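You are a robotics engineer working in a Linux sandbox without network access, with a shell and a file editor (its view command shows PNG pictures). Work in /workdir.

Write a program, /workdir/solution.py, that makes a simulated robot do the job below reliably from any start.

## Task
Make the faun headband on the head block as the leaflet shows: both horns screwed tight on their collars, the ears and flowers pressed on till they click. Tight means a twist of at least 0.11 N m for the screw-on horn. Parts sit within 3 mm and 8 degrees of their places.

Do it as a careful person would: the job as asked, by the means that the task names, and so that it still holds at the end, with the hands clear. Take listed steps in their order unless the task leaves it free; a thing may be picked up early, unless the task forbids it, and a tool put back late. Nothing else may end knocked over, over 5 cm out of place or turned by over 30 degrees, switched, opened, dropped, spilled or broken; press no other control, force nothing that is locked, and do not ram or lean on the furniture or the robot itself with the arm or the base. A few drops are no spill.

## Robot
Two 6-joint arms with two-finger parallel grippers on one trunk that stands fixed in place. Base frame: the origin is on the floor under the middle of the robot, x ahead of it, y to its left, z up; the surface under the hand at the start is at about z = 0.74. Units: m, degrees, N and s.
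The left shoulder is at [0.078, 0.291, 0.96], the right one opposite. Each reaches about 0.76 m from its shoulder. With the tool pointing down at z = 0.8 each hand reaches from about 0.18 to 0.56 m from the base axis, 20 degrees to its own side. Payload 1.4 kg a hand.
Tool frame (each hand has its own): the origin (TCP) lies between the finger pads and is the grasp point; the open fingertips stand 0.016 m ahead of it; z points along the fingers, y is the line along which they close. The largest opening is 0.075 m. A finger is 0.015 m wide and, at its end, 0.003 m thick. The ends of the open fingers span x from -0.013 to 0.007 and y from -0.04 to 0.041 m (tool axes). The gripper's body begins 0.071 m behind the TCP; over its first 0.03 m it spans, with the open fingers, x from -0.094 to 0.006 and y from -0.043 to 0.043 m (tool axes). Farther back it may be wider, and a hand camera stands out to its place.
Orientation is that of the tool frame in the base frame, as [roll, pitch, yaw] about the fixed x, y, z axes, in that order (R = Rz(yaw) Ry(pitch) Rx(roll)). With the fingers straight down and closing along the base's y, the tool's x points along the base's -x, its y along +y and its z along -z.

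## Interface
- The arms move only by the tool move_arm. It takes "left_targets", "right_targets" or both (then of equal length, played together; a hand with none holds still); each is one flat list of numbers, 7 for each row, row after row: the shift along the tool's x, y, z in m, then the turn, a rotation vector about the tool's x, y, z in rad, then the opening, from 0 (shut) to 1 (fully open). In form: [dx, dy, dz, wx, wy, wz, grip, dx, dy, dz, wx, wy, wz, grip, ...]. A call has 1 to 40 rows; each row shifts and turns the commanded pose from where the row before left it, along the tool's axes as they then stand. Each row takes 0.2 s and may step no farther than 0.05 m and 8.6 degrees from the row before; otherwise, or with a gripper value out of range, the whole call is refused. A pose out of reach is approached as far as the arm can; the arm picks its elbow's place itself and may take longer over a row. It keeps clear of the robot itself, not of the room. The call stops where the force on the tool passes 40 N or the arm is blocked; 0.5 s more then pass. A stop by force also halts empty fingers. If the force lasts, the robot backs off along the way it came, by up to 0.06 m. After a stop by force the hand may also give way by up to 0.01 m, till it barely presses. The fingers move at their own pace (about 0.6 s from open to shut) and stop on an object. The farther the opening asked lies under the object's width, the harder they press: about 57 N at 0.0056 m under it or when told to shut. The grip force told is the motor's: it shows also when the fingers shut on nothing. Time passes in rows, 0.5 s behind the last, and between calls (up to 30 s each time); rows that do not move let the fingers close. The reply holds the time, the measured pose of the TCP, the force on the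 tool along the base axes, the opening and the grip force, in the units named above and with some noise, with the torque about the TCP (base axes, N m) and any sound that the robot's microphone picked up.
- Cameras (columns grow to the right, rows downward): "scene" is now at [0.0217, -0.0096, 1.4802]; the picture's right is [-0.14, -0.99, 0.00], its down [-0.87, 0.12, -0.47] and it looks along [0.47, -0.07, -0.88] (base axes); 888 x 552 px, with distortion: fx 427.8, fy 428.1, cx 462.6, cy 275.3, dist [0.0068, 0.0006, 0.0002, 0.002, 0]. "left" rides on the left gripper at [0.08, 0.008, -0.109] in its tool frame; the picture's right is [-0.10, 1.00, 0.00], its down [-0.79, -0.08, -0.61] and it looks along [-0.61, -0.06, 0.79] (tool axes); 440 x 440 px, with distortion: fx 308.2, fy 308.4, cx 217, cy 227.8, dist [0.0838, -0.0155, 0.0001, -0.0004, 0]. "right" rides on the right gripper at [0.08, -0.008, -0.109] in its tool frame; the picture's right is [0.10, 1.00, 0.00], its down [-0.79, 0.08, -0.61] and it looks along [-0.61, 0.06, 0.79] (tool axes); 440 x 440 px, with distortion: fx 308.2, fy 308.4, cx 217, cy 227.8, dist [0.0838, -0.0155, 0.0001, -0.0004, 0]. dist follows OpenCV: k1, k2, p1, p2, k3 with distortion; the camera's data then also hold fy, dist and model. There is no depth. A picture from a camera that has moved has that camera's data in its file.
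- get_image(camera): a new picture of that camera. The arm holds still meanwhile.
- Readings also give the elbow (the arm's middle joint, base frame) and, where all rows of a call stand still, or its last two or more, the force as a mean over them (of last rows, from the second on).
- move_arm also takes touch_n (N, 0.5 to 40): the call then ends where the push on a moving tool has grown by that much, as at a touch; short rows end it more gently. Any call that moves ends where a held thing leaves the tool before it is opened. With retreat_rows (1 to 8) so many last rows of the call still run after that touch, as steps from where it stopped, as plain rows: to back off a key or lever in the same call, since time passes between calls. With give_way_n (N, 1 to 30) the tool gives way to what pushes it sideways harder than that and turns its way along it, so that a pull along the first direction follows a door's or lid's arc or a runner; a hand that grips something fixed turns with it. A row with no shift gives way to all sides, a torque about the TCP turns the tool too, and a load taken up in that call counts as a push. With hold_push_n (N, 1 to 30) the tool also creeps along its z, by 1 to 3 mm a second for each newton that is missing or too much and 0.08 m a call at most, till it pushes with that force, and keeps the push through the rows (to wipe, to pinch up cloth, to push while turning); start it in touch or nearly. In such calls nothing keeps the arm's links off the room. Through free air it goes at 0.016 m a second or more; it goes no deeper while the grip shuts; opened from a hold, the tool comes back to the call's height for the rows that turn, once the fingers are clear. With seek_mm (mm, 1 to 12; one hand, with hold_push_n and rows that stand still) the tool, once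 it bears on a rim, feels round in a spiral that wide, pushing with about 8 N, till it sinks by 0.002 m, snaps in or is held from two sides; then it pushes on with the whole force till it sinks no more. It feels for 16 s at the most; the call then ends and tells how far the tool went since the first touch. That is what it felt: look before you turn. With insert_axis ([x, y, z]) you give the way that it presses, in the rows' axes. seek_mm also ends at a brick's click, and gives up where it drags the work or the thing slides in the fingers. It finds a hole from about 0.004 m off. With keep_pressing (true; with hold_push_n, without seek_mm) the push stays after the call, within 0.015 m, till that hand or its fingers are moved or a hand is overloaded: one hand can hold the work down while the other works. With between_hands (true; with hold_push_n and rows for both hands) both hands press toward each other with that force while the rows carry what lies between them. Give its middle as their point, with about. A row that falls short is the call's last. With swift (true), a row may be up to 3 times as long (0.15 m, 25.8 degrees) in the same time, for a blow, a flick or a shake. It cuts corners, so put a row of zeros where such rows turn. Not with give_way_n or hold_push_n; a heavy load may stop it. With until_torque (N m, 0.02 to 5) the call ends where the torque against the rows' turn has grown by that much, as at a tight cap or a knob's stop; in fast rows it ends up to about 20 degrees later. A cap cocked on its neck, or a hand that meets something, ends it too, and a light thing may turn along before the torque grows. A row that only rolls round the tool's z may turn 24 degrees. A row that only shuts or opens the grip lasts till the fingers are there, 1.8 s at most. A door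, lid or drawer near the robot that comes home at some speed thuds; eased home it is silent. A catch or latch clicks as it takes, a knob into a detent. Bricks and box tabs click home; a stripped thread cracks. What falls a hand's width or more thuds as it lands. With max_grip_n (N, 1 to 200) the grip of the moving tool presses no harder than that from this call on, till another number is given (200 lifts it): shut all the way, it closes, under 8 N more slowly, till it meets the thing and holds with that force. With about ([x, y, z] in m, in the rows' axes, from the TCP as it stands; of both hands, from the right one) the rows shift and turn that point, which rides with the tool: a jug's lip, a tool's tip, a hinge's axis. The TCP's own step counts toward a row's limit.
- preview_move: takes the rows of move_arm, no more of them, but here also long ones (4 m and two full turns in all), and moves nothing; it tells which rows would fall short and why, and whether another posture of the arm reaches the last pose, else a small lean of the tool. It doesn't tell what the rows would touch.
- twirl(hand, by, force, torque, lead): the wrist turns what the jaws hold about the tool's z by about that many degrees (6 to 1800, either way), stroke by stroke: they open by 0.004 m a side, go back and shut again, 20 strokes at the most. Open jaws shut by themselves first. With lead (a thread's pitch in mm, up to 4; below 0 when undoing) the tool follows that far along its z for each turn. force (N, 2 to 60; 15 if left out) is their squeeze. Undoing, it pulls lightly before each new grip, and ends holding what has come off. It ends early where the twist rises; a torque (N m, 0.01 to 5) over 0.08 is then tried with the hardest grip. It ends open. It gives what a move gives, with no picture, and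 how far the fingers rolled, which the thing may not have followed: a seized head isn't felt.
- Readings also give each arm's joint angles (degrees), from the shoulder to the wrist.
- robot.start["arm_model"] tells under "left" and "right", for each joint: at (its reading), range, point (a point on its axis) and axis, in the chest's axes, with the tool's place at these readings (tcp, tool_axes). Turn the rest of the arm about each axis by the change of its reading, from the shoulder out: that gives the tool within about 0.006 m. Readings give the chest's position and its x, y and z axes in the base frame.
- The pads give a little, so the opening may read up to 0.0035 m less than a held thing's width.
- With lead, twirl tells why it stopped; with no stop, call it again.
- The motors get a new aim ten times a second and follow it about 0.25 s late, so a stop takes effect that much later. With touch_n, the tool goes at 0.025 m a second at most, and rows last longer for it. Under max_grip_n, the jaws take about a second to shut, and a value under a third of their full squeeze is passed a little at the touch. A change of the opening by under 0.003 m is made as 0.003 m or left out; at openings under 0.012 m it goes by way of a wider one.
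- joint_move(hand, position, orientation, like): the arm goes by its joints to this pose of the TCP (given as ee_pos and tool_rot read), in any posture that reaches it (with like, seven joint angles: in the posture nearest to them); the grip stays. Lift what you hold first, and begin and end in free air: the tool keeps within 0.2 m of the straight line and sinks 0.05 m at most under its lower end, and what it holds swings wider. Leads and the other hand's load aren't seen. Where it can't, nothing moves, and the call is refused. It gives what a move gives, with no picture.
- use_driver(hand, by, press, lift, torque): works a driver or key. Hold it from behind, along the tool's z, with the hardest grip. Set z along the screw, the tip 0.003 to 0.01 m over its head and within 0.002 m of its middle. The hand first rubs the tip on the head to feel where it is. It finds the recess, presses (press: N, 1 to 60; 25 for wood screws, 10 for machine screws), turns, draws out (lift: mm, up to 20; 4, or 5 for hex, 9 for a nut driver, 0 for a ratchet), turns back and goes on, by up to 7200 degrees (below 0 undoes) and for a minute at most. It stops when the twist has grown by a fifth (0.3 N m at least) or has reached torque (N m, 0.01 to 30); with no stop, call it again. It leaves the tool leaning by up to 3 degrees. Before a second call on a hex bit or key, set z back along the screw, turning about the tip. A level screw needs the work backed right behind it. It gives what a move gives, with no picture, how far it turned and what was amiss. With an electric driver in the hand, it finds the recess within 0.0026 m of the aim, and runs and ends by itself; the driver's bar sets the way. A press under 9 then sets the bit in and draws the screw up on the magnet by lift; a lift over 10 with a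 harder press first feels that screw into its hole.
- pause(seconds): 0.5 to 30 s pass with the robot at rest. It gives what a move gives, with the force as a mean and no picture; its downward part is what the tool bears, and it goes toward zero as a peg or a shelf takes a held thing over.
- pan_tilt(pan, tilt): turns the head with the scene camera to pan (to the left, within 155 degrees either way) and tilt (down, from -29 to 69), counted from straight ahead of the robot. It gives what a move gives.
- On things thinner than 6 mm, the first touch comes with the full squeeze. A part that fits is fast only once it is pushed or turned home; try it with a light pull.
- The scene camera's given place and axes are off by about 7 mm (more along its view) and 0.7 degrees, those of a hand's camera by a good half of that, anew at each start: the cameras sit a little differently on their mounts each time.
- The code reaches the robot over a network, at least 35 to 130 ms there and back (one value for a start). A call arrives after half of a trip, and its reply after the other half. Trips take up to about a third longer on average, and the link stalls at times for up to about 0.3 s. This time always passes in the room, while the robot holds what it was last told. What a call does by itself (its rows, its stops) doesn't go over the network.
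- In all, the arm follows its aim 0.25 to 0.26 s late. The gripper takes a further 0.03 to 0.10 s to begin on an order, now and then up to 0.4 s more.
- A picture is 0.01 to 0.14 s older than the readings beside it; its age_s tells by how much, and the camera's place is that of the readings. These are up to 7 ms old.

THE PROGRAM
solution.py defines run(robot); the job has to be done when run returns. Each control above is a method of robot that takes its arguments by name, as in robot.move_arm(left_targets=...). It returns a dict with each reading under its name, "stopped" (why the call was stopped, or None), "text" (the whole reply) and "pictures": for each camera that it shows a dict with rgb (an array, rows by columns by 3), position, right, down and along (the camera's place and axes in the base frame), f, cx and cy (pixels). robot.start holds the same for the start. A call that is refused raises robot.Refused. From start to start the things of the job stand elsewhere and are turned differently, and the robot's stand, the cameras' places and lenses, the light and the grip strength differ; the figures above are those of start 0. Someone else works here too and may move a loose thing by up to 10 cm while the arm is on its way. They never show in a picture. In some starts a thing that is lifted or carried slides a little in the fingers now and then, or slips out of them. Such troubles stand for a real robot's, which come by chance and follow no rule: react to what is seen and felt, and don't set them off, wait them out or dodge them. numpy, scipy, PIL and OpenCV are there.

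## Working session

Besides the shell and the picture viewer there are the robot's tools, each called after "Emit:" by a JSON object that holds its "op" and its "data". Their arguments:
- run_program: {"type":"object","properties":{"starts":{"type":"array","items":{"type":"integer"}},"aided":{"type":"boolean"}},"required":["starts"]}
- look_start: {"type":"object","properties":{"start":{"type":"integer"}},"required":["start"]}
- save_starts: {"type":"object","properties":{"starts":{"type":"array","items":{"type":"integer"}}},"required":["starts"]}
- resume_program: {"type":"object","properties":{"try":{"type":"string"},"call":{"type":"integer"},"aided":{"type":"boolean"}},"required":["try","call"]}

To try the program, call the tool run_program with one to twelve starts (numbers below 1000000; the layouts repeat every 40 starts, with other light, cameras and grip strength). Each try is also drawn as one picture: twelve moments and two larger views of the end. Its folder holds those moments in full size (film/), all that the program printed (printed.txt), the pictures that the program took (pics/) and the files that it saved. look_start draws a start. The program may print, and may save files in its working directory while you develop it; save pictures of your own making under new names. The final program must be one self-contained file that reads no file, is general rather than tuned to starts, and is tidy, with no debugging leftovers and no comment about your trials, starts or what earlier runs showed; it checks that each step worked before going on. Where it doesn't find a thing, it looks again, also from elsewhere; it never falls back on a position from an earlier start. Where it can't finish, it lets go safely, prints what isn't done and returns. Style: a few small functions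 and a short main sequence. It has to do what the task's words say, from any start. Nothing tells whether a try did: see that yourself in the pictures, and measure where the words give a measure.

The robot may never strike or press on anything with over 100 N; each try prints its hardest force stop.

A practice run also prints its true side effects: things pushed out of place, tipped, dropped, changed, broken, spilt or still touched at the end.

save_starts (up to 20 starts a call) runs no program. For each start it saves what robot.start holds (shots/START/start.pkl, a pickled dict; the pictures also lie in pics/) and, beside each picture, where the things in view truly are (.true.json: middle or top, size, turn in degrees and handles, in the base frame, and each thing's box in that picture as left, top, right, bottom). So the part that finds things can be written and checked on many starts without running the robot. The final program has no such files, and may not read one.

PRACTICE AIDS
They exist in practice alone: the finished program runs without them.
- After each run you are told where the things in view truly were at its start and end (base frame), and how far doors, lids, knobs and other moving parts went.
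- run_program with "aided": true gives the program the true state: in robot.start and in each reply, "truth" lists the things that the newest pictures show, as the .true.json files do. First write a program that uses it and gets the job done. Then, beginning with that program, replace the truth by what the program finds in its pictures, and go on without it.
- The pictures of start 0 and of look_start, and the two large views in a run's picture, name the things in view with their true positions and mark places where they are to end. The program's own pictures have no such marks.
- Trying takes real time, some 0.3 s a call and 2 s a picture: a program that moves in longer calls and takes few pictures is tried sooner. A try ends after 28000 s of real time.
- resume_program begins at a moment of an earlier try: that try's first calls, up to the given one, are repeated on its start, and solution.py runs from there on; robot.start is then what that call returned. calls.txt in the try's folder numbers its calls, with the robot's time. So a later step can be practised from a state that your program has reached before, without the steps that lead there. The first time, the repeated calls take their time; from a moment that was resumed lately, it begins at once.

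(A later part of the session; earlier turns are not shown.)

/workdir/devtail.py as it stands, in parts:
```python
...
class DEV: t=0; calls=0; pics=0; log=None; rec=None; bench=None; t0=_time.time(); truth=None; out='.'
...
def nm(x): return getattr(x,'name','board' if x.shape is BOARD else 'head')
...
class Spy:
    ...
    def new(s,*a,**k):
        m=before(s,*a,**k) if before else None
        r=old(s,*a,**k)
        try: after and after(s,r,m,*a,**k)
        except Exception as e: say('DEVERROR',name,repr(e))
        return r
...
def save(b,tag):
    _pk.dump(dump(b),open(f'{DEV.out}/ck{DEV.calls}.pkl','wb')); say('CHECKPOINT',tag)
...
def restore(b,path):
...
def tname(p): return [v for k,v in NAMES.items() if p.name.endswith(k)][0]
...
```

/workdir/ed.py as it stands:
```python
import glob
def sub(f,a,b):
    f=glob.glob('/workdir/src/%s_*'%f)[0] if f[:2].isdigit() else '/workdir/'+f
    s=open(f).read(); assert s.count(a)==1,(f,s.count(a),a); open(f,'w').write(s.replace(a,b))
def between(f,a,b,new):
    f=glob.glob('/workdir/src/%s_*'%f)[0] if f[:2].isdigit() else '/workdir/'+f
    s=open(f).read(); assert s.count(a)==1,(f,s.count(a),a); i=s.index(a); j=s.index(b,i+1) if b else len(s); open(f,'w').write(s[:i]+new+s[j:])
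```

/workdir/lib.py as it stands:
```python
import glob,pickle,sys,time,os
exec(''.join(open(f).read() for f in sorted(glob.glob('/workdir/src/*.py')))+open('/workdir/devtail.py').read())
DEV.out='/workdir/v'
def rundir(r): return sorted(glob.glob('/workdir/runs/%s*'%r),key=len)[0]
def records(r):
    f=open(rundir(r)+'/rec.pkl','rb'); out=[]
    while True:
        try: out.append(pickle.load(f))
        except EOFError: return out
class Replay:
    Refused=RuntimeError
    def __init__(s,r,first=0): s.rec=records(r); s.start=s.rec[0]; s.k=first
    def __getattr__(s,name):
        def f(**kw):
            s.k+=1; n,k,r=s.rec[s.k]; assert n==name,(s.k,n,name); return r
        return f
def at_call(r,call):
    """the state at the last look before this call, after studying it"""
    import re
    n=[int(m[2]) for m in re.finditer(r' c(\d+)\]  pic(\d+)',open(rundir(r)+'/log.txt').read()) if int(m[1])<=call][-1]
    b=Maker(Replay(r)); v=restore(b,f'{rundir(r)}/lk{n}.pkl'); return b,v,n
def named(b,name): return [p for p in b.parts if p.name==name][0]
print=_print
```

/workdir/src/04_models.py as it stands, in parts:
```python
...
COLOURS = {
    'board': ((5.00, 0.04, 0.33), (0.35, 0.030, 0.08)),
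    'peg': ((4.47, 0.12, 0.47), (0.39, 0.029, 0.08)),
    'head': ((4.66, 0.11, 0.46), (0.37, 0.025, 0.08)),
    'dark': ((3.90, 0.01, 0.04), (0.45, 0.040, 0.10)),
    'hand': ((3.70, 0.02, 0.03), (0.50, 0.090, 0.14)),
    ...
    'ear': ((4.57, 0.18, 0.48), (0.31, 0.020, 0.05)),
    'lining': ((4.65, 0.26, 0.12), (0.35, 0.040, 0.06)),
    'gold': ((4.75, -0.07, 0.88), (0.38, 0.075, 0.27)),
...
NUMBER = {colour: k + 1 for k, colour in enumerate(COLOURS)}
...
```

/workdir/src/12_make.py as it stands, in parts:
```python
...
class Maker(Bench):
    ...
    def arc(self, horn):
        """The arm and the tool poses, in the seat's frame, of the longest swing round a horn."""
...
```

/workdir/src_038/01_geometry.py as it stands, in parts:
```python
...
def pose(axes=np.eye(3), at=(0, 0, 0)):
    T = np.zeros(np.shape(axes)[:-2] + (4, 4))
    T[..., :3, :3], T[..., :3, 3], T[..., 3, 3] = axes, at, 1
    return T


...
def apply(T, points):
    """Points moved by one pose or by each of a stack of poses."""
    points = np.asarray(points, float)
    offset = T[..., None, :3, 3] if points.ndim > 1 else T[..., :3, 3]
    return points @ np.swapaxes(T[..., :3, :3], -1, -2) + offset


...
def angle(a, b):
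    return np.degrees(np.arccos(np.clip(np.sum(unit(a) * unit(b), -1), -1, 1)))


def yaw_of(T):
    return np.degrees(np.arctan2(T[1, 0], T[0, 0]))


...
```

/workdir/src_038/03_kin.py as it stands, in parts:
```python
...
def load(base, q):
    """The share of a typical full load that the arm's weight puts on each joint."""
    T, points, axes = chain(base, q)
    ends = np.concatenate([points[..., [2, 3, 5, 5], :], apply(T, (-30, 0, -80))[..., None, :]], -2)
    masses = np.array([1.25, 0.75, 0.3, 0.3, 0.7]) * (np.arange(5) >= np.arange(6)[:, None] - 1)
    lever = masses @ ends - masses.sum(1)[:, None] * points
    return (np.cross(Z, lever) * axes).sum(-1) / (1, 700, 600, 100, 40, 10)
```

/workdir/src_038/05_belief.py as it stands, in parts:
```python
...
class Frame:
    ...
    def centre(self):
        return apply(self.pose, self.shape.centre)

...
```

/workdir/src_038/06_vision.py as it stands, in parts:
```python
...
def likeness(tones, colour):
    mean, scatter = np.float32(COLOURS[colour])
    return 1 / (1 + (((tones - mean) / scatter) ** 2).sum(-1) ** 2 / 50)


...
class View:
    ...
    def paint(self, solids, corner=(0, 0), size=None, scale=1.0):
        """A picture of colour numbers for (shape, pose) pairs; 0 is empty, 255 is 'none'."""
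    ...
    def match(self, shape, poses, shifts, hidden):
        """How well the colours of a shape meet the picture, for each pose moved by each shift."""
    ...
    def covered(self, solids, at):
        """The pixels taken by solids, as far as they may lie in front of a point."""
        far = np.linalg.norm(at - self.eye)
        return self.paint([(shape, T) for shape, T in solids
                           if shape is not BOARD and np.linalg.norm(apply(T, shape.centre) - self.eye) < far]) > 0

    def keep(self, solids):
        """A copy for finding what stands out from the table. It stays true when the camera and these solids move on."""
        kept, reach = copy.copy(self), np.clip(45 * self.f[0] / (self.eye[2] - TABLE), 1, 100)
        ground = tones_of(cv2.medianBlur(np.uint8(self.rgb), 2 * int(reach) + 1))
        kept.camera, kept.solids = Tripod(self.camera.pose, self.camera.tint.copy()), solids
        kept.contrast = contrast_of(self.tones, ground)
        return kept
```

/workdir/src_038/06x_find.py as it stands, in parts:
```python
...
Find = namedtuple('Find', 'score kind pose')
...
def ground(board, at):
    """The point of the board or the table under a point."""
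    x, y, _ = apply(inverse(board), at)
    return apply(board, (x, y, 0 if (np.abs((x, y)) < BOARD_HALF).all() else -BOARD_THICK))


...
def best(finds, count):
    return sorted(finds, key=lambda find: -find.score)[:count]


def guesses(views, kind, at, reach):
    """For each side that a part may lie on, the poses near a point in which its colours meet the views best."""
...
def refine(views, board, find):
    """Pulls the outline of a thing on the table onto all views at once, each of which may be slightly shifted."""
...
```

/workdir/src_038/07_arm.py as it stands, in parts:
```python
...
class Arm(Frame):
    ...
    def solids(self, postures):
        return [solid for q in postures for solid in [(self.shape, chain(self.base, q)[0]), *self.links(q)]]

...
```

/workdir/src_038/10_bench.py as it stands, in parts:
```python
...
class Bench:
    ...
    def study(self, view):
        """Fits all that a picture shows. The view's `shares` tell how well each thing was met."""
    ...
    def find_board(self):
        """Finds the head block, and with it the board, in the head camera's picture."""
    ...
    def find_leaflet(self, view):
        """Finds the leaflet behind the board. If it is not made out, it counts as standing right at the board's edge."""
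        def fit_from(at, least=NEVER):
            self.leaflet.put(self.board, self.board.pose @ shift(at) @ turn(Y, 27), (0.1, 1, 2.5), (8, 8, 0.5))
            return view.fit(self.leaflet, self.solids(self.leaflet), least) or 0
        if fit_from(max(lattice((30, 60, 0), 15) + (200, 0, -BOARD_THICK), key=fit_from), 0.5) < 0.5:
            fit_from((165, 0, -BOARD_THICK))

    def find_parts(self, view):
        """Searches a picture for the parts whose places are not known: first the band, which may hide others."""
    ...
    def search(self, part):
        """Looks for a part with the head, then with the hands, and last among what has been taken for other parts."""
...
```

```bash
cd /workdir; python -c "
from PIL import Image
ims=[Image.open('runs/038_start58/'+n) for n in ['o168.jpg','o169.jpg']]
W=sum(i.size[0] for i in ims); H=max(i.size[1] for i in ims)
o=Image.new('RGB',(W,H)); x=0
for i in ims: o.paste(i,(x,0)); x+=i.size[0]
o.thumbnail((1500,1500)); o.save('/tmp/a.png')
"; grep -v " pic\|settle\|   off\|force" runs/038_start58/log.txt | awk -F'c' '{print}' | sed -n '/c6[0-9][0-9]\]/,/CHECKPOINT left ear/p' | cut -c1-200 | head -70; grep adopt runs/038_start58/log.txt | head -3 | cut -c1-700
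```

```text
[1510.2 c606]   fingers right (0, 30) -> 33.9 26.7
[1521.6 c612] GRABBED left ear right [-0.3 -0.2  1.1  0.1  1.1  0.9]
[1521.6 c612] PLAN left ear right w37 [ 1.   -0.02 -0.  ] table | right w37 [1. 0. 0.] seat 0
[1552.8 c623]  adopt [] missing ['left ear'] top 0.37
[1552.8 c623] PRINT left ear: it is not where it was ['pick_up', 'inspect']
[1558.5 c625]  adopt [] missing ['left ear'] top 0
[1558.5 c625]  adopt [] missing ['left ear'] top 0.11
[1565.5 c628]  adopt [] missing ['left ear'] top 0
[1565.5 c628]  adopt [] missing ['left ear'] top 0
[1569.4 c630]  adopt [] missing ['left ear'] top 0
[1569.4 c630]  adopt [] missing ['left ear'] top 0.0
[1574.6 c632]  adopt [] missing ['left ear'] top 0
[1574.6 c632]  adopt [] missing ['left ear'] top 0
[1584.1 c635]  adopt [] missing ['left ear'] top 0
[1584.1 c635]  adopt [] missing ['left ear'] top 0
[1594.8 c638]  adopt [] missing ['left ear'] top 0
[1594.8 c638]  adopt [] missing ['left ear'] top 0
[1604.8 c641]  adopt [] missing ['left ear'] top 0
[1604.8 c641]  adopt [] missing ['left ear'] top 0.12
[1612.3 c644]  adopt [] missing ['left ear'] top 0
[1612.3 c644]  adopt [] missing ['left ear'] top 0
[1619.3 c647]  adopt [] missing ['left ear'] top 0
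[1619.3 c647]  adopt [('left ear', 534.0, -223.0, 752.0, 85)] missing [] top 0.25
[1628.0 c651]  adopt [] missing ['left ear'] top 0.06
[1628.0 c651] PRINT left ear: it is not where it was ['pick_up', 'inspect']
[1634.4 c653]  adopt [] missing ['left ear'] top 0
[1634.4 c653]  adopt [] missing ['left ear'] top 0.11
[1640.6 c655]  adopt [] missing ['left ear'] top 0
[1640.6 c655]  adopt [] missing ['left ear'] top 0
[1644.5 c657]  adopt [] missing ['left ear'] top 0
[1644.5 c657]  adopt [] missing ['left ear'] top 0.0
[1649.8 c659]  adopt [] missing ['left ear'] top 0
[1649.8 c659]  adopt [] missing ['left ear'] top 0
[1659.2 c662]  adopt [] missing ['left ear'] top 0
[1659.2 c662]  adopt [] missing ['left ear'] top 0.0
[1670.0 c665]  adopt [] missing ['left ear'] top 0
[1670.0 c665]  adopt [] missing ['left ear'] top 0
[1680.0 c668]  adopt [] missing ['left ear'] top 0
[1680.0 c668]  adopt [] missing ['left ear'] top 0.12
[1687.6 c671]  adopt [] missing ['left ear'] top 0
[1687.6 c671]  adopt [] missing ['left ear'] top 0
[1694.2 c674]  adopt [] missing ['left ear'] top 0
[1694.2 c674]  adopt [] missing ['left ear'] top 0.06
[1702.8 c678]  adopt [('right ear', 491.0, -178.0, 751.0, 90)] missing ['left ear'] top 0.81
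[1719.2 c683]  adopt [('left pink rose', 734.0, 270.0, 743.0, 61)] missing ['left ear'] top 0.89
[1734.4 c688]  adopt [('right pink rose', 408.0, -68.0, 758.0, 1)] missing ['left ear'] top 0.77
[1751.4 c693]  adopt [('left daisy', 524.0, 298.0, 756.0, 3)] missing ['left ear'] top 0.64
[1768.1 c698]  adopt [('right daisy', 439.0, -269.0, 758.0, 2)] missing ['left ear'] top 0.71
[1785.3 c703]  adopt [('sunflower', 511.0, 373.0, 756.0, 3)] missing ['left ear'] top 0.58
[1801.0 c708]  adopt [('red rose', 397.0, -197.0, 758.0, 1)] missing ['left ear'] top 0.9
[1801.0 c708] PRINT left ear: it is nowhere to be seen ['search']
[1807.1 c710]  adopt [] missing ['left ear'] top 0
[1807.1 c710]  adopt [] missing ['left ear'] top 0.1
[1813.3 c712]  adopt [] missing ['left ear'] top 0
[1813.3 c712]  adopt [] missing ['left ear'] top 0
[1817.2 c714]  adopt [] missing ['left ear'] top 0
[1817.2 c714]  adopt [] missing ['left ear'] top 0.0
[1822.5 c716]  adopt [] missing ['left ear'] top 0
[1822.5 c716]  adopt [] missing ['left ear'] top 0
[1832.0 c719]  adopt [] missing ['left ear'] top 0
[1832.0 c719]  adopt [] missing ['left ear'] top 0.0
[1842.8 c722]  adopt [] missing ['left ear'] top 0
[1842.8 c722]  adopt [] missing ['left ear'] top 0
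[1852.8 c725]  adopt [] missing ['left ear'] top 0
[1852.8 c725]  adopt [] missing ['left ear'] top 0.14
[1860.5 c728]  adopt [] missing ['left ear'] top 0
[1860.5 c728]  adopt [] missing ['left ear'] top 0
[1867.3 c731]  adopt [] missing ['left ear'] top 0
[1867.3 c731]  adopt [] missing ['left ear'] top 0.16
[1876.0 c735]  adopt [('right ear', 491.0, -178.0, 751.0, 90)] missing ['left ear'] top 0.82
[  17.1 c8]  adopt [('headband', 442.0, 196.0, 811.0, 4)] missing ['left collar', 'right collar', 'left horn', 'right horn', 'left ear', 'right ear', 'left pink rose', 'right pink rose', 'left daisy', 'right daisy', 'sunflower', 'red rose'] top 0.8
[  17.1 c8]  adopt [('right collar', 551.0, -327.0, 758.0, 11), ('left collar', 413.0, 111.0, 757.0, 7), ('left horn', 587.0, -189.0, 762.0, 96), ('right horn', 490.0, -358.0, 761.0, 102), ('left ear', 433.0, 373.0, 756.0, 90), ('right ear', 511.0, -188.0, 756.0, 96), ('right pink rose', 425.0, -74.0, 762.0, 2), ('left pink rose', 758.0, 268.0, 751.0, 63), ('left daisy', 546.0, 291.0, 761.0, 1), ('right daisy', 456.0, -277.0, 761.0, 2), ('sunflower', 527.0, 370.0, 761.0, 59), ('red rose', 413.0, -202.0, 762.0, 9)] missing [] top 1.05
[ 143.6 c50]  adopt [('headband', 426.0, 202.0, 810.0, 3)] missing [] top 0.74
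```

View /tmp/a.png

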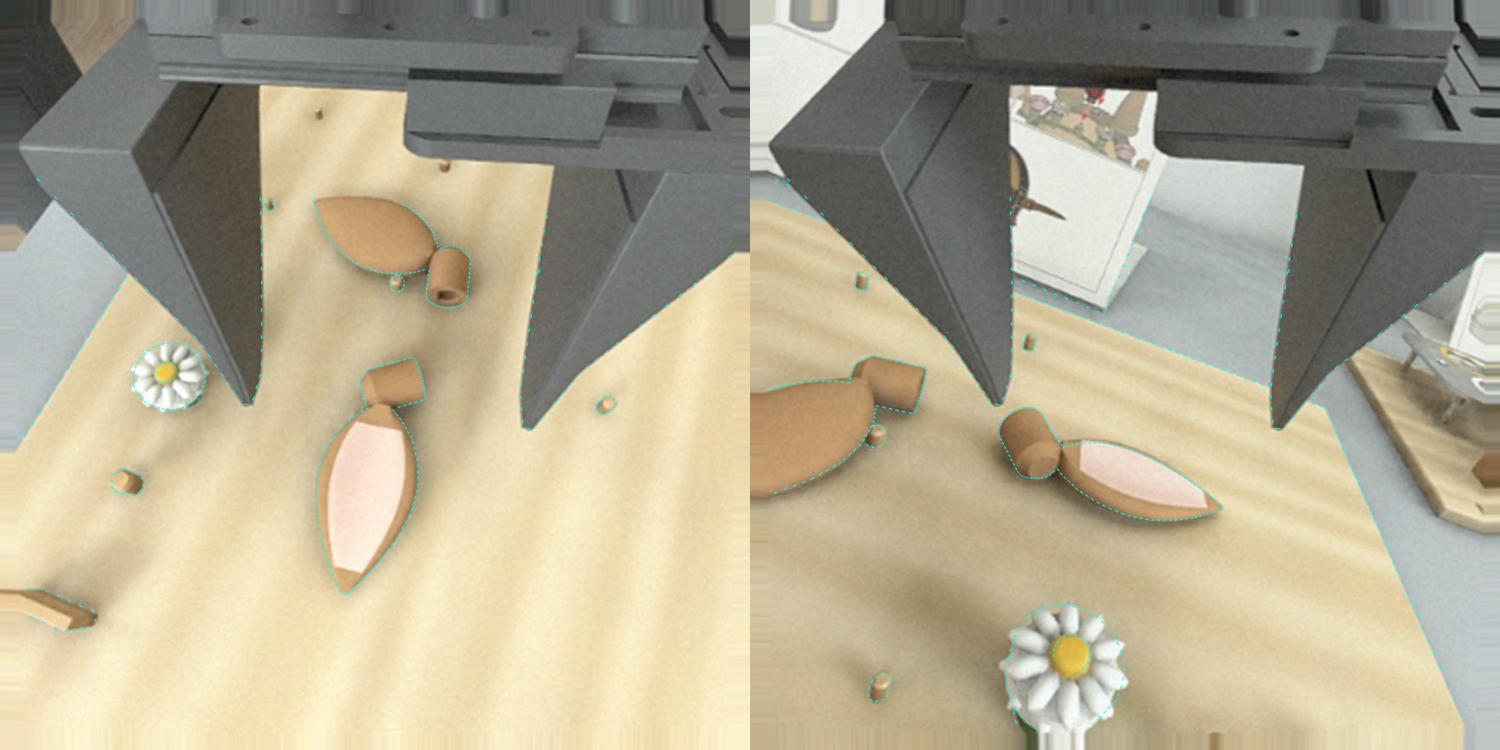

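```bash
cd /workdir; cat > d5.py <<'E'
exec(open('lib.py').read())
R='038_start58'
views=[]
for n in (168,169):
    b=Maker(Replay(R)); v=restore(b,f'{rundir(R)}/lk{n}.pkl'); 
    part=named(b,'left ear')
    b.study(v); print({nm(t):round(x,2) for t,x in v.shares.items()})
    k=v.keep(b.solids(part)); views.append(k)
    own=v.paint([(part.shape,part.pose)])
    for c in ('ear','lining'):
        m=cv2.erode(np.uint8(own==NUMBER[c]),np.ones((3,3)))>0
        print(c,m.sum(),np.median((v.tones-v.camera.tint)[m],axis=0) if m.any() else None,likeness(v.tones-v.camera.tint,c)[m].mean(),k.contrast[m].mean(),v.camera.tint)
    print(k.match(part.shape,[part.pose],np.zeros((1,3)),k.covered(k.solids,part.centre)))
at=part.centre
rough=guesses(views,part.kind,ground(b.board.pose,at),15+part.kind.shape.radius/5)
for f in [Find(0,part.kind,part.pose),*rough]:
    r=refine(views,b.board.pose,f)
    print(round(f.score,2),apply(f.pose,f.kind.shape.centre),round(angle(f.pose[:3,2],Z)),'->',round(r.score,2),apply(r.pose,f.kind.shape.centre),round(angle(r.pose[:3,2],Z)))
E
export OMP_NUM_THREADS=1; python d5.py; grep -v " pic\|settle\|   off\|force" runs/038_start58/log.txt | grep "adopt \[('left ear\|PRINT\|CHECKP" | cut -c1-200 | tail -32
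```

```text
{'board': np.float64(0.93), 'left ear': np.float64(0.93), 'right ear': np.float64(0.9), 'right daisy': np.float64(0.66)}
ear 2284 [4.59 0.16 0.47] 0.79405165 0.9991688 [ 0.33 -0.05 -0.07]
lining 2407 [5.11 0.13 0.17] 0.24875444 1.0 [ 0.33 -0.05 -0.07]
[[0.24]]
{'board': np.float64(0.94), 'left ear': np.float64(0.67), 'right ear': np.float64(0.96), 'right daisy': np.float64(0.65)}
ear 1910 [4.57 0.18 0.47] 0.8370809 1.0 [ 0.16 -0.05 -0.06]
lining 1295 [5.2  0.13 0.16] 0.25287274 1.0 [ 0.16 -0.05 -0.06]
[[0.39]]
0 [ 522.5  -273.67  752.8 ] 87 -> 0.35 [ 522.55 -273.52  752.88] 87
0.26 [ 517.9  -270.68  751.63] 90 -> 0.21 [ 517.15 -272.97  752.23] 97
0.23 [ 519.4  -260.18  751.63] 90 -> 0.05 [ 518.74 -260.07  752.89] 83
0.32 [ 522.4  -273.68  753.19] 90 -> 0.35 [ 522.55 -273.52  752.89] 87
0.21 [ 522.4  -273.68  753.19] 90 -> 0.35 [ 522.55 -273.5   752.89] 87
[ 122.2 c45] CHECKPOINT survey
[ 200.2 c80] CHECKPOINT headband cpu 52 min 5
[ 264.1 c112] CHECKPOINT left collar cpu 65 min 7
[ 326.7 c146] CHECKPOINT right collar cpu 80 min 9
[ 828.6 c350] CHECKPOINT left horn cpu 150 min 25
[1308.2 c537] CHECKPOINT right horn cpu 233 min 41
[1323.3 c542]  adopt [('left ear', 413.0, 381.0, 753.0, 90)] missing [] top 0.82
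[1552.8 c623] PRINT left ear: it is not where it was ['pick_up', 'inspect']
[1619.3 c647]  adopt [('left ear', 534.0, -223.0, 752.0, 85)] missing [] top 0.25
[1628.0 c651] PRINT left ear: it is not where it was ['pick_up', 'inspect']
[1801.0 c708] PRINT left ear: it is nowhere to be seen ['search']
[1971.4 c765] PRINT left ear: it is nowhere to be seen ['search']
[2140.1 c822] PRINT left ear: it is nowhere to be seen ['search']
[2191.1 c839]  adopt [('left ear', 522.0, -273.0, 752.0, 93)] missing [] top 0.22
[2199.4 c843]  adopt [('left ear', 523.0, -273.0, 751.0, 89)] missing [] top 0.45
[2373.1 c933] CHECKPOINT left ear cpu 423 min 61
[2634.6 c1042] CHECKPOINT right ear cpu 494 min 68
[2733.7 c1090] CHECKPOINT left pink rose cpu 508 min 70
[2823.2 c1136] CHECKPOINT right pink rose cpu 525 min 72
[2958.0 c1204] CHECKPOINT left daisy cpu 543 min 75
[3235.1 c1345] PRINT right daisy: it does not go onto its pin ['carry', 'set_on', 'lower']
[3296.9 c1373] CHECKPOINT right daisy cpu 616 min 85
[3427.2 c1439] CHECKPOINT sunflower cpu 639 min 88
[3521.8 c1483] CHECKPOINT red rose cpu 655 min 90
[3556.9 c1504] PRINT The faun headband is made. []
```

```bash
cd /workdir; cat > d6.py <<'E'
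exec(open('lib.py').read())
D={}
for f in glob.glob('runs/03[248]_*/tones.pkl'):
    h=open(f,'rb')
    while True:
        try: cam,got=pickle.load(h)
        except EOFError: break
        for c,px in got.items(): D.setdefault(c,[]).append(px)
for c,x in D.items():
    x=np.array(x); l=likeness(x,c).mean(1); m=np.median(x,1)
    print(c,len(x),'like pct 1,5,25,50',np.percentile(l,[1,5,25,50]),'med',np.median(m,0),'p2',np.percentile(m,2,0),'p98',np.percentile(m,98,0))
m=np.median(np.array(D['lining']),1)
for lo in np.arange(3.8,5.5,.15):
    g=m[(m[:,0]>=lo)&(m[:,0]<lo+.15)]
    if len(g): print(round(lo,2),len(g),np.percentile(g[:,1],[5,50,95]),np.percentile(g[:,2],[5,50,95]))
E
export OMP_NUM_THREADS=1; python d6.py
```

```text
dark 6559 like pct 1,5,25,50 [0.04 0.08 0.59 0.82] med [3.87 0.03 0.12] p2 [ 3.33 -0.    0.06] p98 [4.87 0.14 0.54]
head 8502 like pct 1,5,25,50 [0.29 0.66 0.83 0.89] med [4.6  0.12 0.45] p2 [4.   0.09 0.37] p98 [5.06 0.14 0.54]
peg 8932 like pct 1,5,25,50 [0.58 0.7  0.84 0.9 ] med [4.4  0.12 0.48] p2 [4.03 0.08 0.38] p98 [4.86 0.15 0.59]
board 10048 like pct 1,5,25,50 [0.52 0.86 0.98 0.99] med [5.   0.04 0.33] p2 [ 4.92 -0.01  0.3 ] p98 [5.11 0.04 0.35]
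steel 7766 like pct 1,5,25,50 [0.   0.1  0.47 0.7 ] med [4.44 0.   0.16] p2 [ 3.55 -0.44  0.06] p98 [5.18 0.2  0.67]
green 9594 like pct 1,5,25,50 [0.26 0.56 0.77 0.89] med [ 3.93 -0.27  0.5 ] p2 [ 3.2  -0.5   0.38] p98 [4.56 0.   0.73]
brown 8249 like pct 1,5,25,50 [0.28 0.4  0.74 0.85] med [3.83 0.18 0.24] p2 [3.21 0.1  0.16] p98 [4.53 0.22 0.46]
ear 5216 like pct 1,5,25,50 [0.19 0.31 0.53 0.68] med [4.36 0.19 0.47] p2 [3.72 0.16 0.37] p98 [4.83 0.22 0.56]
pink 3926 like pct 1,5,25,50 [0.41 0.61 0.8  0.89] med [ 4.16  0.57 -0.06] p2 [ 3.61  0.44 -0.13] p98 [4.96 0.66 0.11]
white 2766 like pct 1,5,25,50 [0.29 0.49 0.76 0.89] med [4.97 0.01 0.13] p2 [ 4.33 -0.01  0.06] p98 [5.4  0.03 0.2 ]
gold 1819 like pct 1,5,25,50 [0.34 0.56 0.87 0.94] med [ 4.67 -0.09  0.96] p2 [ 3.72 -0.17  0.56] p98 [4.99 0.02 1.19]
horn 7529 like pct 1,5,25,50 [0.28 0.41 0.68 0.84] med [4.14 0.06 0.47] p2 [3.13 0.03 0.22] p98 [4.77 0.1  0.66]
tip 7200 like pct 1,5,25,50 [0.16 0.28 0.56 0.85] med [4.53 0.03 0.54] p2 [ 3.13 -0.02  0.21] p98 [5.09 0.08 0.73]
root 7818 like pct 1,5,25,50 [0.39 0.56 0.73 0.81] med [3.76 0.13 0.25] p2 [3.22 0.06 0.16] p98 [4.37 0.19 0.49]
moss 7014 like pct 1,5,25,50 [0.28 0.47 0.69 0.83] med [ 4.03 -0.42  0.66] p2 [ 3.28 -0.48  0.52] p98 [ 4.65 -0.29  0.79]
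red 1243 like pct 1,5,25,50 [0.55 0.66 0.8  0.88] med [3.46 1.01 0.12] p2 [2.97 0.65 0.04] p98 [4.16 1.18 0.27]
yellow 1276 like pct 1,5,25,50 [0.34 0.48 0.73 0.83] med [ 4.25 -0.19  1.14] p2 [ 3.64 -0.28  0.81] p98 [ 4.75 -0.05  1.37]
lining 3290 like pct 1,5,25,50 [0.06 0.24 0.5  0.62] med [4.72 0.2  0.21] p2 [4.12 0.16 0.14] p98 [5.29 0.24 0.35]
3.8 16 [0.15 0.21 0.22] [0.21 0.26 0.53]
3.95 32 [0.18 0.21 0.23] [0.22 0.25 0.35]
4.1 88 [0.19 0.22 0.23] [0.15 0.25 0.43]
4.25 254 [0.19 0.22 0.24] [0.16 0.25 0.36]
4.4 502 [0.19 0.22 0.24] [0.18 0.24 0.33]
4.55 645 [0.19 0.21 0.23] [0.18 0.22 0.3 ]
4.7 721 [0.18 0.2  0.22] [0.17 0.21 0.26]
4.85 587 [0.18 0.19 0.21] [0.15 0.19 0.23]
5.0 257 [0.15 0.19 0.2 ] [0.14 0.18 0.23]
5.15 117 [0.14 0.19 0.2 ] [0.15 0.19 0.21]
5.3 46 [0.12 0.18 0.19] [0.15 0.18 0.21]
5.45 11 [0.11 0.17 0.19] [0.18 0.19 0.2 ]
```

```bash
cd /workdir; grep -l "find_parts" *.py | head -30; ls -d runs/03[248]_* | wc -l; cat > d7.py <<'E'
# re-evaluate inspections offline
exec(open('lib.py').read())
import re
half=int(sys.argv[1]); out=[]
b=Maker(Replay('038_start55'))
OLD=COLOURS['lining']; NEW=((4.85,0.19,0.20),(0.40,0.04,0.07))
for d in sorted(glob.glob('runs/03[248]_*'))[half::2]:
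    L=open(d+'/log.txt').read().splitlines()
    for i,l in enumerate(L):
        m=re.search(r"adopt \[(?:\('([a-z ]+)'.*)?\] missing \[(.*)\] top ([\d.]+)",l)
        if not m or 'adopt' in L[i-1] or (i+1<len(L) and 'adopt' in L[i+1]): continue
        pics=[re.search(r' pic(\d+)',x) for x in L[i-2:i]]
        if not all(pics): continue
        name=m[1] or m[2].split("'")[1]; top=float(m[3])
        if not ('ear' in name and top<0.7 or top<0.4): continue
        views=[]
        for p in pics:
            v=restore(b,f'{d}/lk{p[1]}.pkl'); part=named(b,name)
            if not views: at=part.centre
            b.study(v); views.append(v.keep(b.solids(part)))
        res=[]
        for col,vs in ((OLD,views),(NEW,views),(NEW,views[:1]),(NEW,views[1:])):
            if len(vs)==1 and res[1]>0.35: break
            COLOURS['lining']=col
            rough=guesses(vs,part.kind,ground(b.board.pose,at),15+part.kind.shape.radius/5)
            f,=best([refine(vs,b.board.pose,f) for f in [Find(0,part.kind,part.pose),*rough]],1); res.append(round(float(f.score),2))
        tr=[np.linalg.norm(np.array(t['centre'])*1000-at) for t in DEV.truth or [] if t['name']==tname(part) and 'centre' in t]
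        print(d[5:],pics[0][1],name,top,res,'true dist',round(min(tr,default=999)),flush=True)
E
export OMP_NUM_THREADS=1; (timeout 500 python d7.py 0 > /tmp/D.txt 2>&1 &  timeout 500 python d7.py 1 > /tmp/R.txt 2>&1; wait); cat /tmp/D.txt /tmp/R.txt
```

```text
a4.py
devtail.py
off1.py
s1.py
solution.py
t1.py
t2.py
36
032_start28 322 red rose 0.02 [0.02, 0.02, 0.05, 0.03] true dist 104
032_start30 206 left pink rose 0.02 [0.01, 0.01, 0.01, 0.04] true dist 85
032_start32 269 right daisy 0.07 [0.09, 0.09, 0.15, 0.13] true dist 404
032_start32 272 right daisy 0.07 [0.07, 0.07, 0.11, 0.17] true dist 393
032_start32 276 right daisy 0.23 [0.38, 0.38] true dist 11
032_start34 178 right ear 0.69 [0.68, 0.68] true dist 14
032_start34 240 left daisy 0.13 [0.17, 0.17, 0.16, 0.18] true dist 444
034_start36 167 right ear 0.57 [0.55, 0.55] true dist 13
034_start36 178 right ear 0.46 [0.46, 0.61] true dist 13
034_start40 174 left ear 0.44 [0.44, 0.68] true dist 15
034_start40 206 right ear 0.51 [0.51, 0.72] true dist 5
034_start44 305 sunflower 0.38 [0.56, 0.56] true dist 5
034_start44 338 sunflower 0.08 [0.07, 0.07, 0.09, 0.17] true dist 23
034_start44 407 sunflower 0.38 [0.55, 0.55] true dist 7
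034_start46 56 right collar 0.0 [0.0, 0.0, 0.0, 0.0] true dist 92
034_start46 159 left ear 0.58 [0.56, 0.54] true dist 8
034_start46 267 left daisy 0.12 [0.12, 0.12, 0.15, 0.16] true dist 151
038_start49 236 left pink rose 0.0 [0.0, 0.0, 0.01, 0.05] true dist 92
038_start51 35 left collar 0.0 [0.0, 0.0, 0.98, 0.0] true dist 72
038_start53 35 left collar 0.0 [0.0, 0.0, 0.0, 0.0] true dist 63
038_start53 203 right ear 0.5 [0.49, 0.69] true dist 24
038_start55 303 sunflower 0.39 [0.48, 0.48] true dist 13
032_start25 144 left ear 0.4 [0.4, 0.44] true dist 10
032_start27 278 right daisy 0.04 [0.03, 0.03, 0.05, 0.05] true dist 59
032_start29 52 right collar 0.0 [0.0, 0.0, 1.0, 0.0] true dist 94
032_start31 158 left ear 0.44 [0.41, 0.56] true dist 14
032_start31 188 right ear 0.53 [0.53, 0.74] true dist 15
032_start33 146 left ear 0.56 [0.55, 0.61] true dist 15
032_start33 157 right ear 0.4 [0.0, 0.0, 0.0, 0.0] true dist 5
032_start33 169 left ear 0.57 [0.57, 0.75] true dist 10
032_start35 41 left collar 0.0 [0.0, 0.0, 1.0, 0.0] true dist 64
032_start35 265 left daisy 0.38 [0.4, 0.4] true dist 16
034_start39 107 right horn 0.21 [0.2, 0.2, 0.22, 0.55] true dist 39
034_start43 38 left collar 0.0 [0.0, 0.0, 0.0, 0.0] true dist 86
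038_start54 289 sunflower 0.0 [0.0, 0.0, 0.01, 0.06] true dist 103
038_start56 206 right ear 0.59 [0.57, 0.63] true dist 16
038_start56 266 left daisy 0.18 [0.36, 0.36] true dist 11
038_start56 340 right daisy 0.04 [0.04, 0.04, 0.07, 0.06] true dist 165
038_start56 363 right daisy 0.06 [0.07, 0.07, 0.16, 0.08] true dist 166
038_start56 392 right daisy 0.09 [0.08, 0.08, 0.12, 0.13] true dist 492
038_start56 468 right daisy 0.01 [0.01, 0.01, 0.06, 0.02] true dist 358
038_start58 168 left ear 0.37 [0.35, 0.52] true dist 7
038_start58 179 left ear 0.06 [0.06, 0.07, 0.07, 0.17] true dist 52
038_start58 257 left ear 0.45 [0.46, 0.67] true dist 9
038_start58 293 right ear 0.34 [0.35, 0.48] true dist 11
```

```bash
cd /workdir; python - <<'E'
exec(open('ed.py').read())
sub('04',"'lining': ((4.65, 0.26, 0.12), (0.35, 0.040, 0.06))","'lining': ((4.85, 0.19, 0.20), (0.40, 0.040, 0.07))")
E
cat > d8.py <<'E'
import sys
src=open('lib.py').read()
if sys.argv[1]=='old': src=src.replace('/workdir/src/','/workdir/src_038/')
exec(src)
tot=0; sc={}
for d in sorted(glob.glob('runs/03[248]_*')):
    b=Maker(Replay(d[5:]));  v=restore(b,f'{d}/lk1.pkl'); truth=DEV.truth
    pic=pickle.load(open(f'{d}/lk1.pkl','rb'))[3]; pic={**pic,'rgb':cv2.imdecode(pic['rgb'],1)}
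    class R:
        def pan_tilt(s,**k): pass
    b.robot=R(); b.picture=lambda c:pic
    v=b.find_board(); b.find_leaflet(v); b.find_parts(v)
    head=[t for t in truth if 'head' in t['name'] and 'band' not in t['name']]
    bad=[]
    for p in b.parts:
        tr=[np.linalg.norm(np.array(t['centre'])[:2]*1000-p.centre[:2]) for t in truth if t['name']==tname(p) and 'centre' in t]
        n=sum(tname(o)==tname(p) for o in b.parts)
        if not p.found: bad.append(p.name+(' missing' if len(tr)>=n else ' hidden'))
        elif min(tr,default=999)>35: bad.append(p.name+' WRONG %.2f'%p.found+('' if len(tr)>=n else ' hidden'))
        else: sc.setdefault(p.noun,[]).append(p.found)
    tot+=len(bad)
    if bad: print(d[5:],bad,flush=True)
print(tot,{k:np.percentile(x,[0,10,50]) for k,x in sc.items()})
E
export OMP_NUM_THREADS=1; (timeout 560 python d8.py old > /tmp/D.txt 2>&1 &  timeout 560 python d8.py new > /tmp/R.txt 2>&1; wait); cat /tmp/D.txt /tmp/R.txt
```

```text
032_start25 ['right daisy missing']
032_start28 ['right pink rose hidden']
032_start29 ['right pink rose hidden']
032_start32 ['right daisy missing']
032_start33 ['left pink rose WRONG 0.30', 'red rose WRONG 0.53']
032_start34 ['left daisy WRONG 0.23']
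034_start42 ['right daisy missing']
034_start43 ['right pink rose hidden']
034_start44 ['right collar missing']
034_start46 ['left daisy WRONG 0.22']
038_start208 ['right daisy missing']
038_start49 ['right collar hidden']
032_start25 ['right daisy missing']
032_start28 ['right pink rose hidden']
032_start29 ['right pink rose hidden']
032_start32 ['right daisy WRONG 0.20']
032_start34 ['left daisy WRONG 0.23']
034_start42 ['right daisy missing']
034_start43 ['right pink rose hidden']
034_start44 ['right collar missing']
034_start46 ['left daisy WRONG 0.22']
038_start208 ['right daisy missing']
038_start49 ['right collar hidden']
```

```bash
cd /workdir; cat fake.py | head -80; cat src/03_kin.py src/09_space.py; cat > d9.py <<'E'
exec(open('lib.py').read())
b=Maker(Replay('038_start55'))
import re
for d in sorted(glob.glob('runs/03[248]_*')):
    cks=sorted(glob.glob(d+'/ck*.pkl'),key=lambda s:int(re.findall(r'\d+',s)[-1]))
    restore(b,cks[5]); res=[]
    for n in ('left horn','right horn'):
        p=named(b,n)
        if n=='left horn': named(b,'right horn').found=0
        else: p.found=1
        try: a,t=b.arc(p); res.append((a.name,len(t)))
        except Trouble: res.append(0)
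    print(d[5:],b.head.pose[:2,3].round(),round(yaw_of(b.head.pose),1),res,open(d+'/log.txt').read().splitlines()[-1][:16])
E
export OMP_NUM_THREADS=1; python d9.py
```

```text
# dry run with an ideal robot and ideal sight: python fake.py start firstpart lastpart
from lib import *
from lib import _print
L=pickle.load(open('layouts.pkl','rb')); s=int(sys.argv[1]); DEV.out=f'/workdir/v/fake{s}'; os.makedirs(DEV.out,exist_ok=True)
class Fake:
    Refused=RuntimeError
    def __init__(f): f.start=records('022')[0]; f.t=0; f.w={'left':75,'right':75}; f.n=0
    def reply(f):
        r=dict(stopped=None,text='heard: click' if DEV.pushing else '',t=f.t); DEV.t=f.t; DEV.calls+=1
        for a in b.arms:
            q=posture(a.base,f.T[a.name]); fl=-a.sign
            r[a.name+'_joint angles']=np.insert(np.degrees(q)*(fl,1,1,1,fl,fl)+(0,0,0,0,90,0),2,0); r[a.name+'_ee_pos']=chain(a.base,q)[0][:3,3]/1000; r[a.name+'_width']=f.w[a.name]/1000; r[a.name+'_wrist_torque']=[0,0,.3]; r[a.name+'_finger_force']=r[a.name+'_ft_force']=0
        DEV.last=r; return r
    def joint_move(f,**k): f.t+=.8; return f.reply()
    def move_arm(f,**k):
        for a in b.arms:
            for row in np.reshape(k.get(a.name+'_targets',[]),(-1,7)):
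                f.T[a.name]=f.T[a.name]@from_twist([*row[3:6],*row[:3]*1000]); f.t+=.2
                f.w[a.name]=row[6]*75 if row[6]>0 else min(f.w[a.name],f.width.get(a.name,0))
        f.t+=.7; return f.reply()
LAG*=0; LAG_DOUBT*=0; STIFFNESS*=100
f=Fake(); b=Maker(f); d=L[s]; b.board.state=d['board']; b.leaflet.state=d['leaflet']; f.width={}
if len(sys.argv)>4: b.board.state=shift((int(sys.argv[4]),int(sys.argv[5]),749)); DEV.out+='_'.join(sys.argv[3:]); os.makedirs(DEV.out,exist_ok=True); s=sys.argv[1:]
for a in b.arms: a.read=np.radians([55*a.sign,0,90,75,0,0]); a.correct(0*a.state,np.zeros(42)); a.aim=a.pose
f.T={a.name:a.pose for a in b.arms}; first,last=int(sys.argv[2]),int(sys.argv[3])
for p,(fo,T,seat) in zip(b.parts,d['parts']): p.seat=seat; p.down=-T[2,:3]; p.found,p.parent,p.state=fo,b.board,T
nouns=[p.noun for p in b.parts]; b.parts.sort(key=lambda p:(nouns.index(p.noun),-p.seat[1,3]))
for p in b.parts[:first]: p.found,p.parent,p.state,p.done=1,p.host,p.seat,True
class V:
    def __init__(v,c): v.eye=c.pose[:3,3]; f.t+=2; f.n+=1; say(' look',c.name)
    def shows(v,t): return True
Bench.look=lambda s,c:V(c)
def insp(s,p): s.peer(p.centre,[s.peer(p.centre,subject=p).eye],subject=p)
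Bench.inspect=insp
def nosearch(s,p): raise Trouble('nowhere')
Bench.search=nosearch
wrap(Maker,'pinch',None,lambda s,a,p,t,w,fo:f.width.update({a.name:w-1}))
wrap(Maker,'poke',None,lambda s,p:f.width.clear())
def _st(s,a,h,t,testing=0): f.width[a.name]=31
Maker.has_arrived=lambda s,a,h:True
wrap(Maker,'stroke',None,_st)
t0=time.time()
if first==0: b.make_room()
for p in b.parts[first:last+1]:
    t=f.t
    try: b.fit_on(p)
    except Trouble as e: print(s,'FAILED',e); b.clear_away(); p.found,p.parent,p.state,p.done=1,p.host,p.seat,True
    _print(f'{p.noun[:3]}{f.t-t:.0f}',end=' ',flush=True)
if last==12: b.band.state=b.band.state@turn(Y,3); b.straighten(); b.clear_away()
_print('|',s,'t',round(f.t),'looks',f.n,'cpu',round(time.time()-t0))


# ---------------------------------------------------------------- kinematics

SHOULDER_OUT, UPPER_ARM, FOREARM, FOREARM_BEND, WRIST = 20.0, 264.0, 252.24, np.radians(13.76), 74.1
TOOL, WRIST_MOTOR, MAST = np.array([44.0, 0, 166.2]), 70, 70
LIMITS = np.radians([(-120, 120), (-60, 118), (27, 170), (-88, 88), (-88, 88), (-118, 118)])


def spin(axis, radians):
    """Rotation matrices about base axis 0, 1 or 2."""
    i, j = (axis + 1) % 3, (axis + 2) % 3
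    R = np.zeros(np.shape(radians) + (3, 3))
    R[..., axis, axis] = 1
    R[..., i, i] = R[..., j, j] = np.cos(radians)
    R[..., j, i], R[..., i, j] = np.sin(radians), -np.sin(radians)
    return R


def chain(base, q):
    """The tool's pose and a point and the axis of each joint, for one or many postures."""
    q = np.moveaxis(np.asarray(q, float), -1, 0)
    swing = spin(2, q[0])
    pitched = swing @ spin(1, q[1] + q[2] + q[3])
    R = pitched @ spin(0, q[4]) @ spin(2, q[5])
    shoulder = base + SHOULDER_OUT * swing[..., 0]
    elbow = shoulder + UPPER_ARM * (swing @ spin(1, q[1]))[..., 2]
    wrist = elbow + FOREARM * (swing @ spin(1, q[1] + q[2] - FOREARM_BEND))[..., 2]
    hub = wrist + WRIST * pitched[..., 2]
    points = np.stack([base + 0 * hub, shoulder, elbow, wrist, hub - WRIST_MOTOR * pitched[..., 0], hub], -2)
    axes = np.stack([swing[..., 2], *[swing[..., 1]] * 3, pitched[..., 0], R[..., 2]], -2)
    return pose(R, hub + R @ TOOL), points, axes


def posture(base, T):
    """The joint angles for one or many tool poses."""
    R = T[..., :3, :3]
    x, y, z = np.moveaxis(T[..., :3, 3] - R @ TOOL - base, -1, 0)
    swing = np.arctan2(y, x)
    M = spin(2, -swing) @ R
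    pitch = np.arctan2(M[..., 0, 2], M[..., 2, 2]) % (2 * np.pi)
    out, up = np.hypot(x, y) - SHOULDER_OUT - WRIST * np.sin(pitch), z - WRIST * np.cos(pitch)
    bend = np.arccos(np.clip((out ** 2 + up ** 2 - UPPER_ARM ** 2 - FOREARM ** 2) / (2 * UPPER_ARM * FOREARM), -1, 1))
    lift = np.arctan2(out, up) - np.arctan2(FOREARM * np.sin(bend), UPPER_ARM + FOREARM * np.cos(bend))
    elbow = bend + FOREARM_BEND
    return np.stack([swing, lift, elbow, pitch - lift - elbow, -np.arcsin(np.clip(M[..., 1, 2], -1, 1)),
                     np.arctan2(M[..., 1, 0], M[..., 1, 1])], -1)


def jacobian(base, q, at):
    """Turn and shift of the point `at`, in base axes, for each joint's radian."""
    _, points, axes = chain(base, q)
    return np.vstack([axes.T, np.cross(axes, at - points).T])


def load(base, q):
    """The share of a typical full load that the arm's weight puts on each joint."""
    T, points, axes = chain(base, q)
    ends = np.concatenate([points[..., [2, 3, 5, 5], :], apply(T, (-30, 0, -80))[..., None, :]], -2)
    masses = np.array([1.25, 0.75, 0.3, 0.3, 0.7]) * (np.arange(5) >= np.arange(6)[:, None] - 1)
    lever = masses @ ends - masses.sum(1)[:, None] * points
    return (np.cross(Z, lever) * axes).sum(-1) / (1, 700, 600, 100, 40, 10)


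# ---------------------------------------------------------------- keeping clear

def finger_balls():
    """Balls that fill the finger on the tool's +y side: centre, radius and the side that it opens to."""
    for z, pitch in ((11, 4), (7, 4), (3, 5), (-2, 5), (-8, 6), (-15, 8), (-24, 10), (-35, 14), (-49, 18), (-65, 20)):
        far, inner, outer = (np.interp(z, FINGER[:, 0], column) for column in FINGER.T[1:])
        half = (outer - inner) / 2
        for x in np.linspace(far + half * 0.6, 7 - half * 0.6, int((7 - far - half) / pitch) + 2):
            yield x, inner + half, z, half * 1.2 + 0.2, 1


HAND_BALLS = np.array([*finger_balls(), *(np.array([*finger_balls()]) * (1, -1, 1, 1, -1)),
                       *[(x, y, -77, 24, 0) for x in (-78, -44, -8) for y in (-25, 0, 25)],
                       (-44, 0, -110, 42, 0), (-44, 0, -145, 46, 0), (-44, 0, -180, 48, 0),
                       (15, 0, -120, 20, 0), (48, 0, -120, 20, 0), (86, 0, -120, 30, 0)])


def hand_balls(opening):
    return HAND_BALLS[:, :3] + np.multiply.outer(opening, HAND_BALLS[:, 4:] * Y / 2)


def downward(yaw, tilt, roll=0):
    """The tool pointing down, tilted forward, turned about the vertical, and rolled about the fingers."""
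    return pose(spin(2, np.radians(yaw)) @ spin(1, np.radians(180 - tilt)) @ spin(2, np.radians(roll)))


class Space:
    """Tells how far an arm and what it carries stay from the table, the things on it and what stands around it."""

    def __init__(self, board, solids):
        boxes = STAND, NEIGHBOURS, LEAFLET
        self.to_board, self.boxes = inverse(board), [(shape.points, inverse(T)) for shape, T in solids if shape in boxes]
        skins = [apply(T, (PEGS if shape is BOARD else shape).skin) for shape, T in solids if shape not in boxes]
        self.tree = cKDTree(np.vstack(skins))

    def gap(self, centres, radii, enough, skim):
        x, y, z = np.moveaxis(apply(self.to_board, centres), -1, 0)
        off_board = np.maximum(abs(x) - BOARD_HALF[0], abs(y) - BOARD_HALF[1])
        table = np.minimum(z + BOARD_THICK, np.hypot(z.clip(0), off_board.clip(0))) - radii
        far = np.linalg.norm(centres[..., :2], axis=-1) - MAST
        for corners, T in self.boxes:
            at = apply(T, centres)
            far = np.minimum(far, np.linalg.norm(at - at.clip(corners[0], corners[-1]), axis=-1) - 3)
        gaps = np.minimum(table * np.where(radii < 5, skim, 1), far - radii).min(-1).clip(None, enough)
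        open_ = gaps > -3
        for low, high in ((-9, 5), (5, 25), (25, 60)):
            some = (radii > low) & (radii <= high)
            if some.any() and open_.any():
                far = self.tree.query(centres[open_][:, some], distance_upper_bound=radii[some].max() + enough)[0]
                gaps[open_] = np.minimum(gaps[open_], (far - radii[some]).min(-1))
                open_ = gaps > -3
        return gaps

    def clearance(self, arm, q, opening, carried=np.zeros((0, 3)), enough=8.0, skim=1):
        """For each posture the least gap, up to `enough`. The fingertips' gap to the table counts `skim` times."""
        tools, joints, _ = chain(arm.base, q)
        limbs = [joints[:, k] + (joints[:, k + 1] - joints[:, k]) * share for k, share in
                 ((1, 0.5), (1, 0.75), (2, 0), (2, 0.25), (2, 0.5), (2, 0.75), (3, 0), (4, 0), (4, 0.8))]
        centres = np.concatenate([apply(tools, hand_balls(opening)), np.stack(limbs, 1), apply(tools, carried)], 1)
        gaps = self.gap(centres, np.r_[HAND_BALLS[:, 3], [50] * len(limbs), [0] * len(carried)], enough, skim)
        near = (gaps > 0) & (tools[:, 0, 3] < 330)
        gaps[near] = np.minimum(gaps[near], arm.room(q[near], np.broadcast_to(opening, len(q))[near]))
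        return gaps

    def route(self, arm, goal, carried):
        """Postures that lead to the goal: straight if that is clear, else over points drawn higher and higher up."""
        dice, ends = np.random.default_rng(0), np.array([arm.q, goal])
        slack = self.clearance(arm, ends, arm.opening, carried, 25)
        for care, boldness in itertools.product((1, 0.3, 0), np.linspace(0, 1, 100) ** 0.7):
            lifts, bends, inward = dice.integers(2, size=3)
            lifted = [shift(lifts * boldness * dice.normal(130 * Z, (35, 35, 60))) @ T for T in chain(arm.base, ends)[0]]
            middle = posture(arm.base, np.array(lifted))
            middle += (middle[::-1] - middle) * dice.uniform(0, 0.4 * inward, (2, 1))
            middle += np.radians(bends * boldness * dice.normal((0, -28, 0, 0, 0, 0), (12, 10, 18, 18, 12, 12), (2, 6)))
            corners = np.vstack([ends[0], middle.clip(LIMITS[:, 0] + 0.12, LIMITS[:, 1] - 0.12), ends[1]])
            path = np.vstack([np.linspace(a, b, int(np.degrees(abs(b - a)) @ (4, 4, 3, 2, 2, 1) / 12) + 2)[1:]
                              for a, b in zip(corners, corners[1:])])
            tips = apply(chain(arm.base, np.vstack([ends, path]))[0], HAND_BALLS[[0, -1, -4], :3])
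            from_ends = np.linalg.norm(tips[2:, None] - tips[:2], axis=-1).min(-1)
            wanted = np.minimum((slack - 1.5 + 0.15 * care * from_ends).min(1), 6 + 16 * care)
            if (self.clearance(arm, path, arm.opening, carried, 25) >= wanted).all():
                return path
        raise Trouble(f'the {arm.name} arm finds no clear way')
032_start24 [476. -29.] -1.2 [('left', 28), ('right', 28)] [2611.9 c1151] P
032_start25 [368.  19.] -1.2 [('left', 27), ('right', 28)] [2743.3 c1097] P
032_start26 [434.  72.] -0.5 [('left', 28), ('right', 28)] [2730.8 c1175] P
032_start27 [468. -77.] -1.6 [('left', 28), ('right', 27)] [2772.1 c1149] P
032_start28 [479. -36.] -2.0 [('left', 28), ('right', 28)] [2687.0 c1152] P
032_start29 [433.  67.] -1.2 [('left', 28), ('right', 28)] [2920.1 c1304] P
032_start30 [385.  74.] -0.5 [('left', 27), ('right', 28)] [2562.0 c1060] P
032_start31 [517.  27.] -0.2 [('left', 28), ('right', 28)] [2434.6 c1069] P
032_start32 [421. -81.] -1.2 [('left', 28), ('right', 28)] [2922.9 c1211] P
032_start33 [478. -15.] 0.8 [('left', 29), ('right', 28)] [2533.4 c1101] P
032_start34 [482. 113.] -2.4 [('left', 28), ('right', 27)] [2617.8 c1152] P
032_start35 [474.  19.] -0.8 [('left', 28), ('right', 29)] [2603.1 c1129] P
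034_start36 [479.  85.] 1.4 [('left', 28), ('right', 28)] [2446.2 c1059] P
034_start37 [379.  27.] -1.4 [('left', 27), ('right', 28)] [2593.6 c1145] P
034_start38 [427.  23.] -0.4 [('left', 28), ('right', 28)] [2846.1 c1234] P
034_start39 [428. 134.] 1.0 [('left', 27), ('right', 28)] [2526.0 c1080] P
034_start40 [475. -31.] -1.6 [('left', 28), ('right', 28)] [2698.4 c1128] P
034_start41 [387. -26.] -0.8 [('left', 28), ('right', 27)] [3047.8 c1287] P
034_start42 [484.  86.] 1.0 [('left', 28), ('right', 28)] [2518.2 c1042] P
034_start43 [476. 137.] 0.1 [('left', 28), ('right', 27)] [2980.2 c1291] P
034_start44 [483.  66.] -1.7 [('left', 28), ('right', 28)] [3813.6 c1643] P
034_start45 [335. 111.] -3.3 [('right', 6), ('right', 17)] [3420.0 c1707] P
034_start46 [373. -38.] -1.4 [('left', 27), ('right', 27)] [3139.8 c1300] P
034_start65 [369.  17.] -1.5 [('left', 27), ('right', 28)] [2570.3 c1115] P
038_start208 [328. -71.] 0.4 [('left', 17), ('right', 7)] [4179.1 c2043] P
038_start47 [486. 133.] 0.2 [('left', 27), ('right', 27)] [2493.5 c1065] P
038_start49 [421. 125.] 0.5 [('left', 25), ('right', 28)] [2856.1 c1221] P
038_start50 [415. -31.] -1.4 [('left', 28), ('right', 28)] [2622.6 c1080] P
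038_start51 [427. -19.] -0.1 [('left', 28), ('right', 28)] [2710.2 c1144] P
038_start52 [423.  24.] -0.4 [('left', 28), ('right', 28)] [2741.4 c1159] P
038_start53 [472.  36.] 1.1 [('left', 29), ('right', 29)] [2915.9 c1232] P
038_start54 [392. -29.] 0.1 [('left', 28), ('right', 27)] [2771.7 c1147] P
038_start55 [382. -70.] 0.6 [('left', 29), ('right', 26)] [3080.1 c1229] P
038_start56 [435.  70.] -1.5 [('left', 27), ('right', 28)] [4116.9 c1576] P
038_start57 [367.  80.] 0.7 [('right', 14), ('right', 28)] [2823.1 c1226] P
038_start58 [521.  26.] -0.8 [('left', 29), ('right', 28)] [3556.9 c1504] P
```

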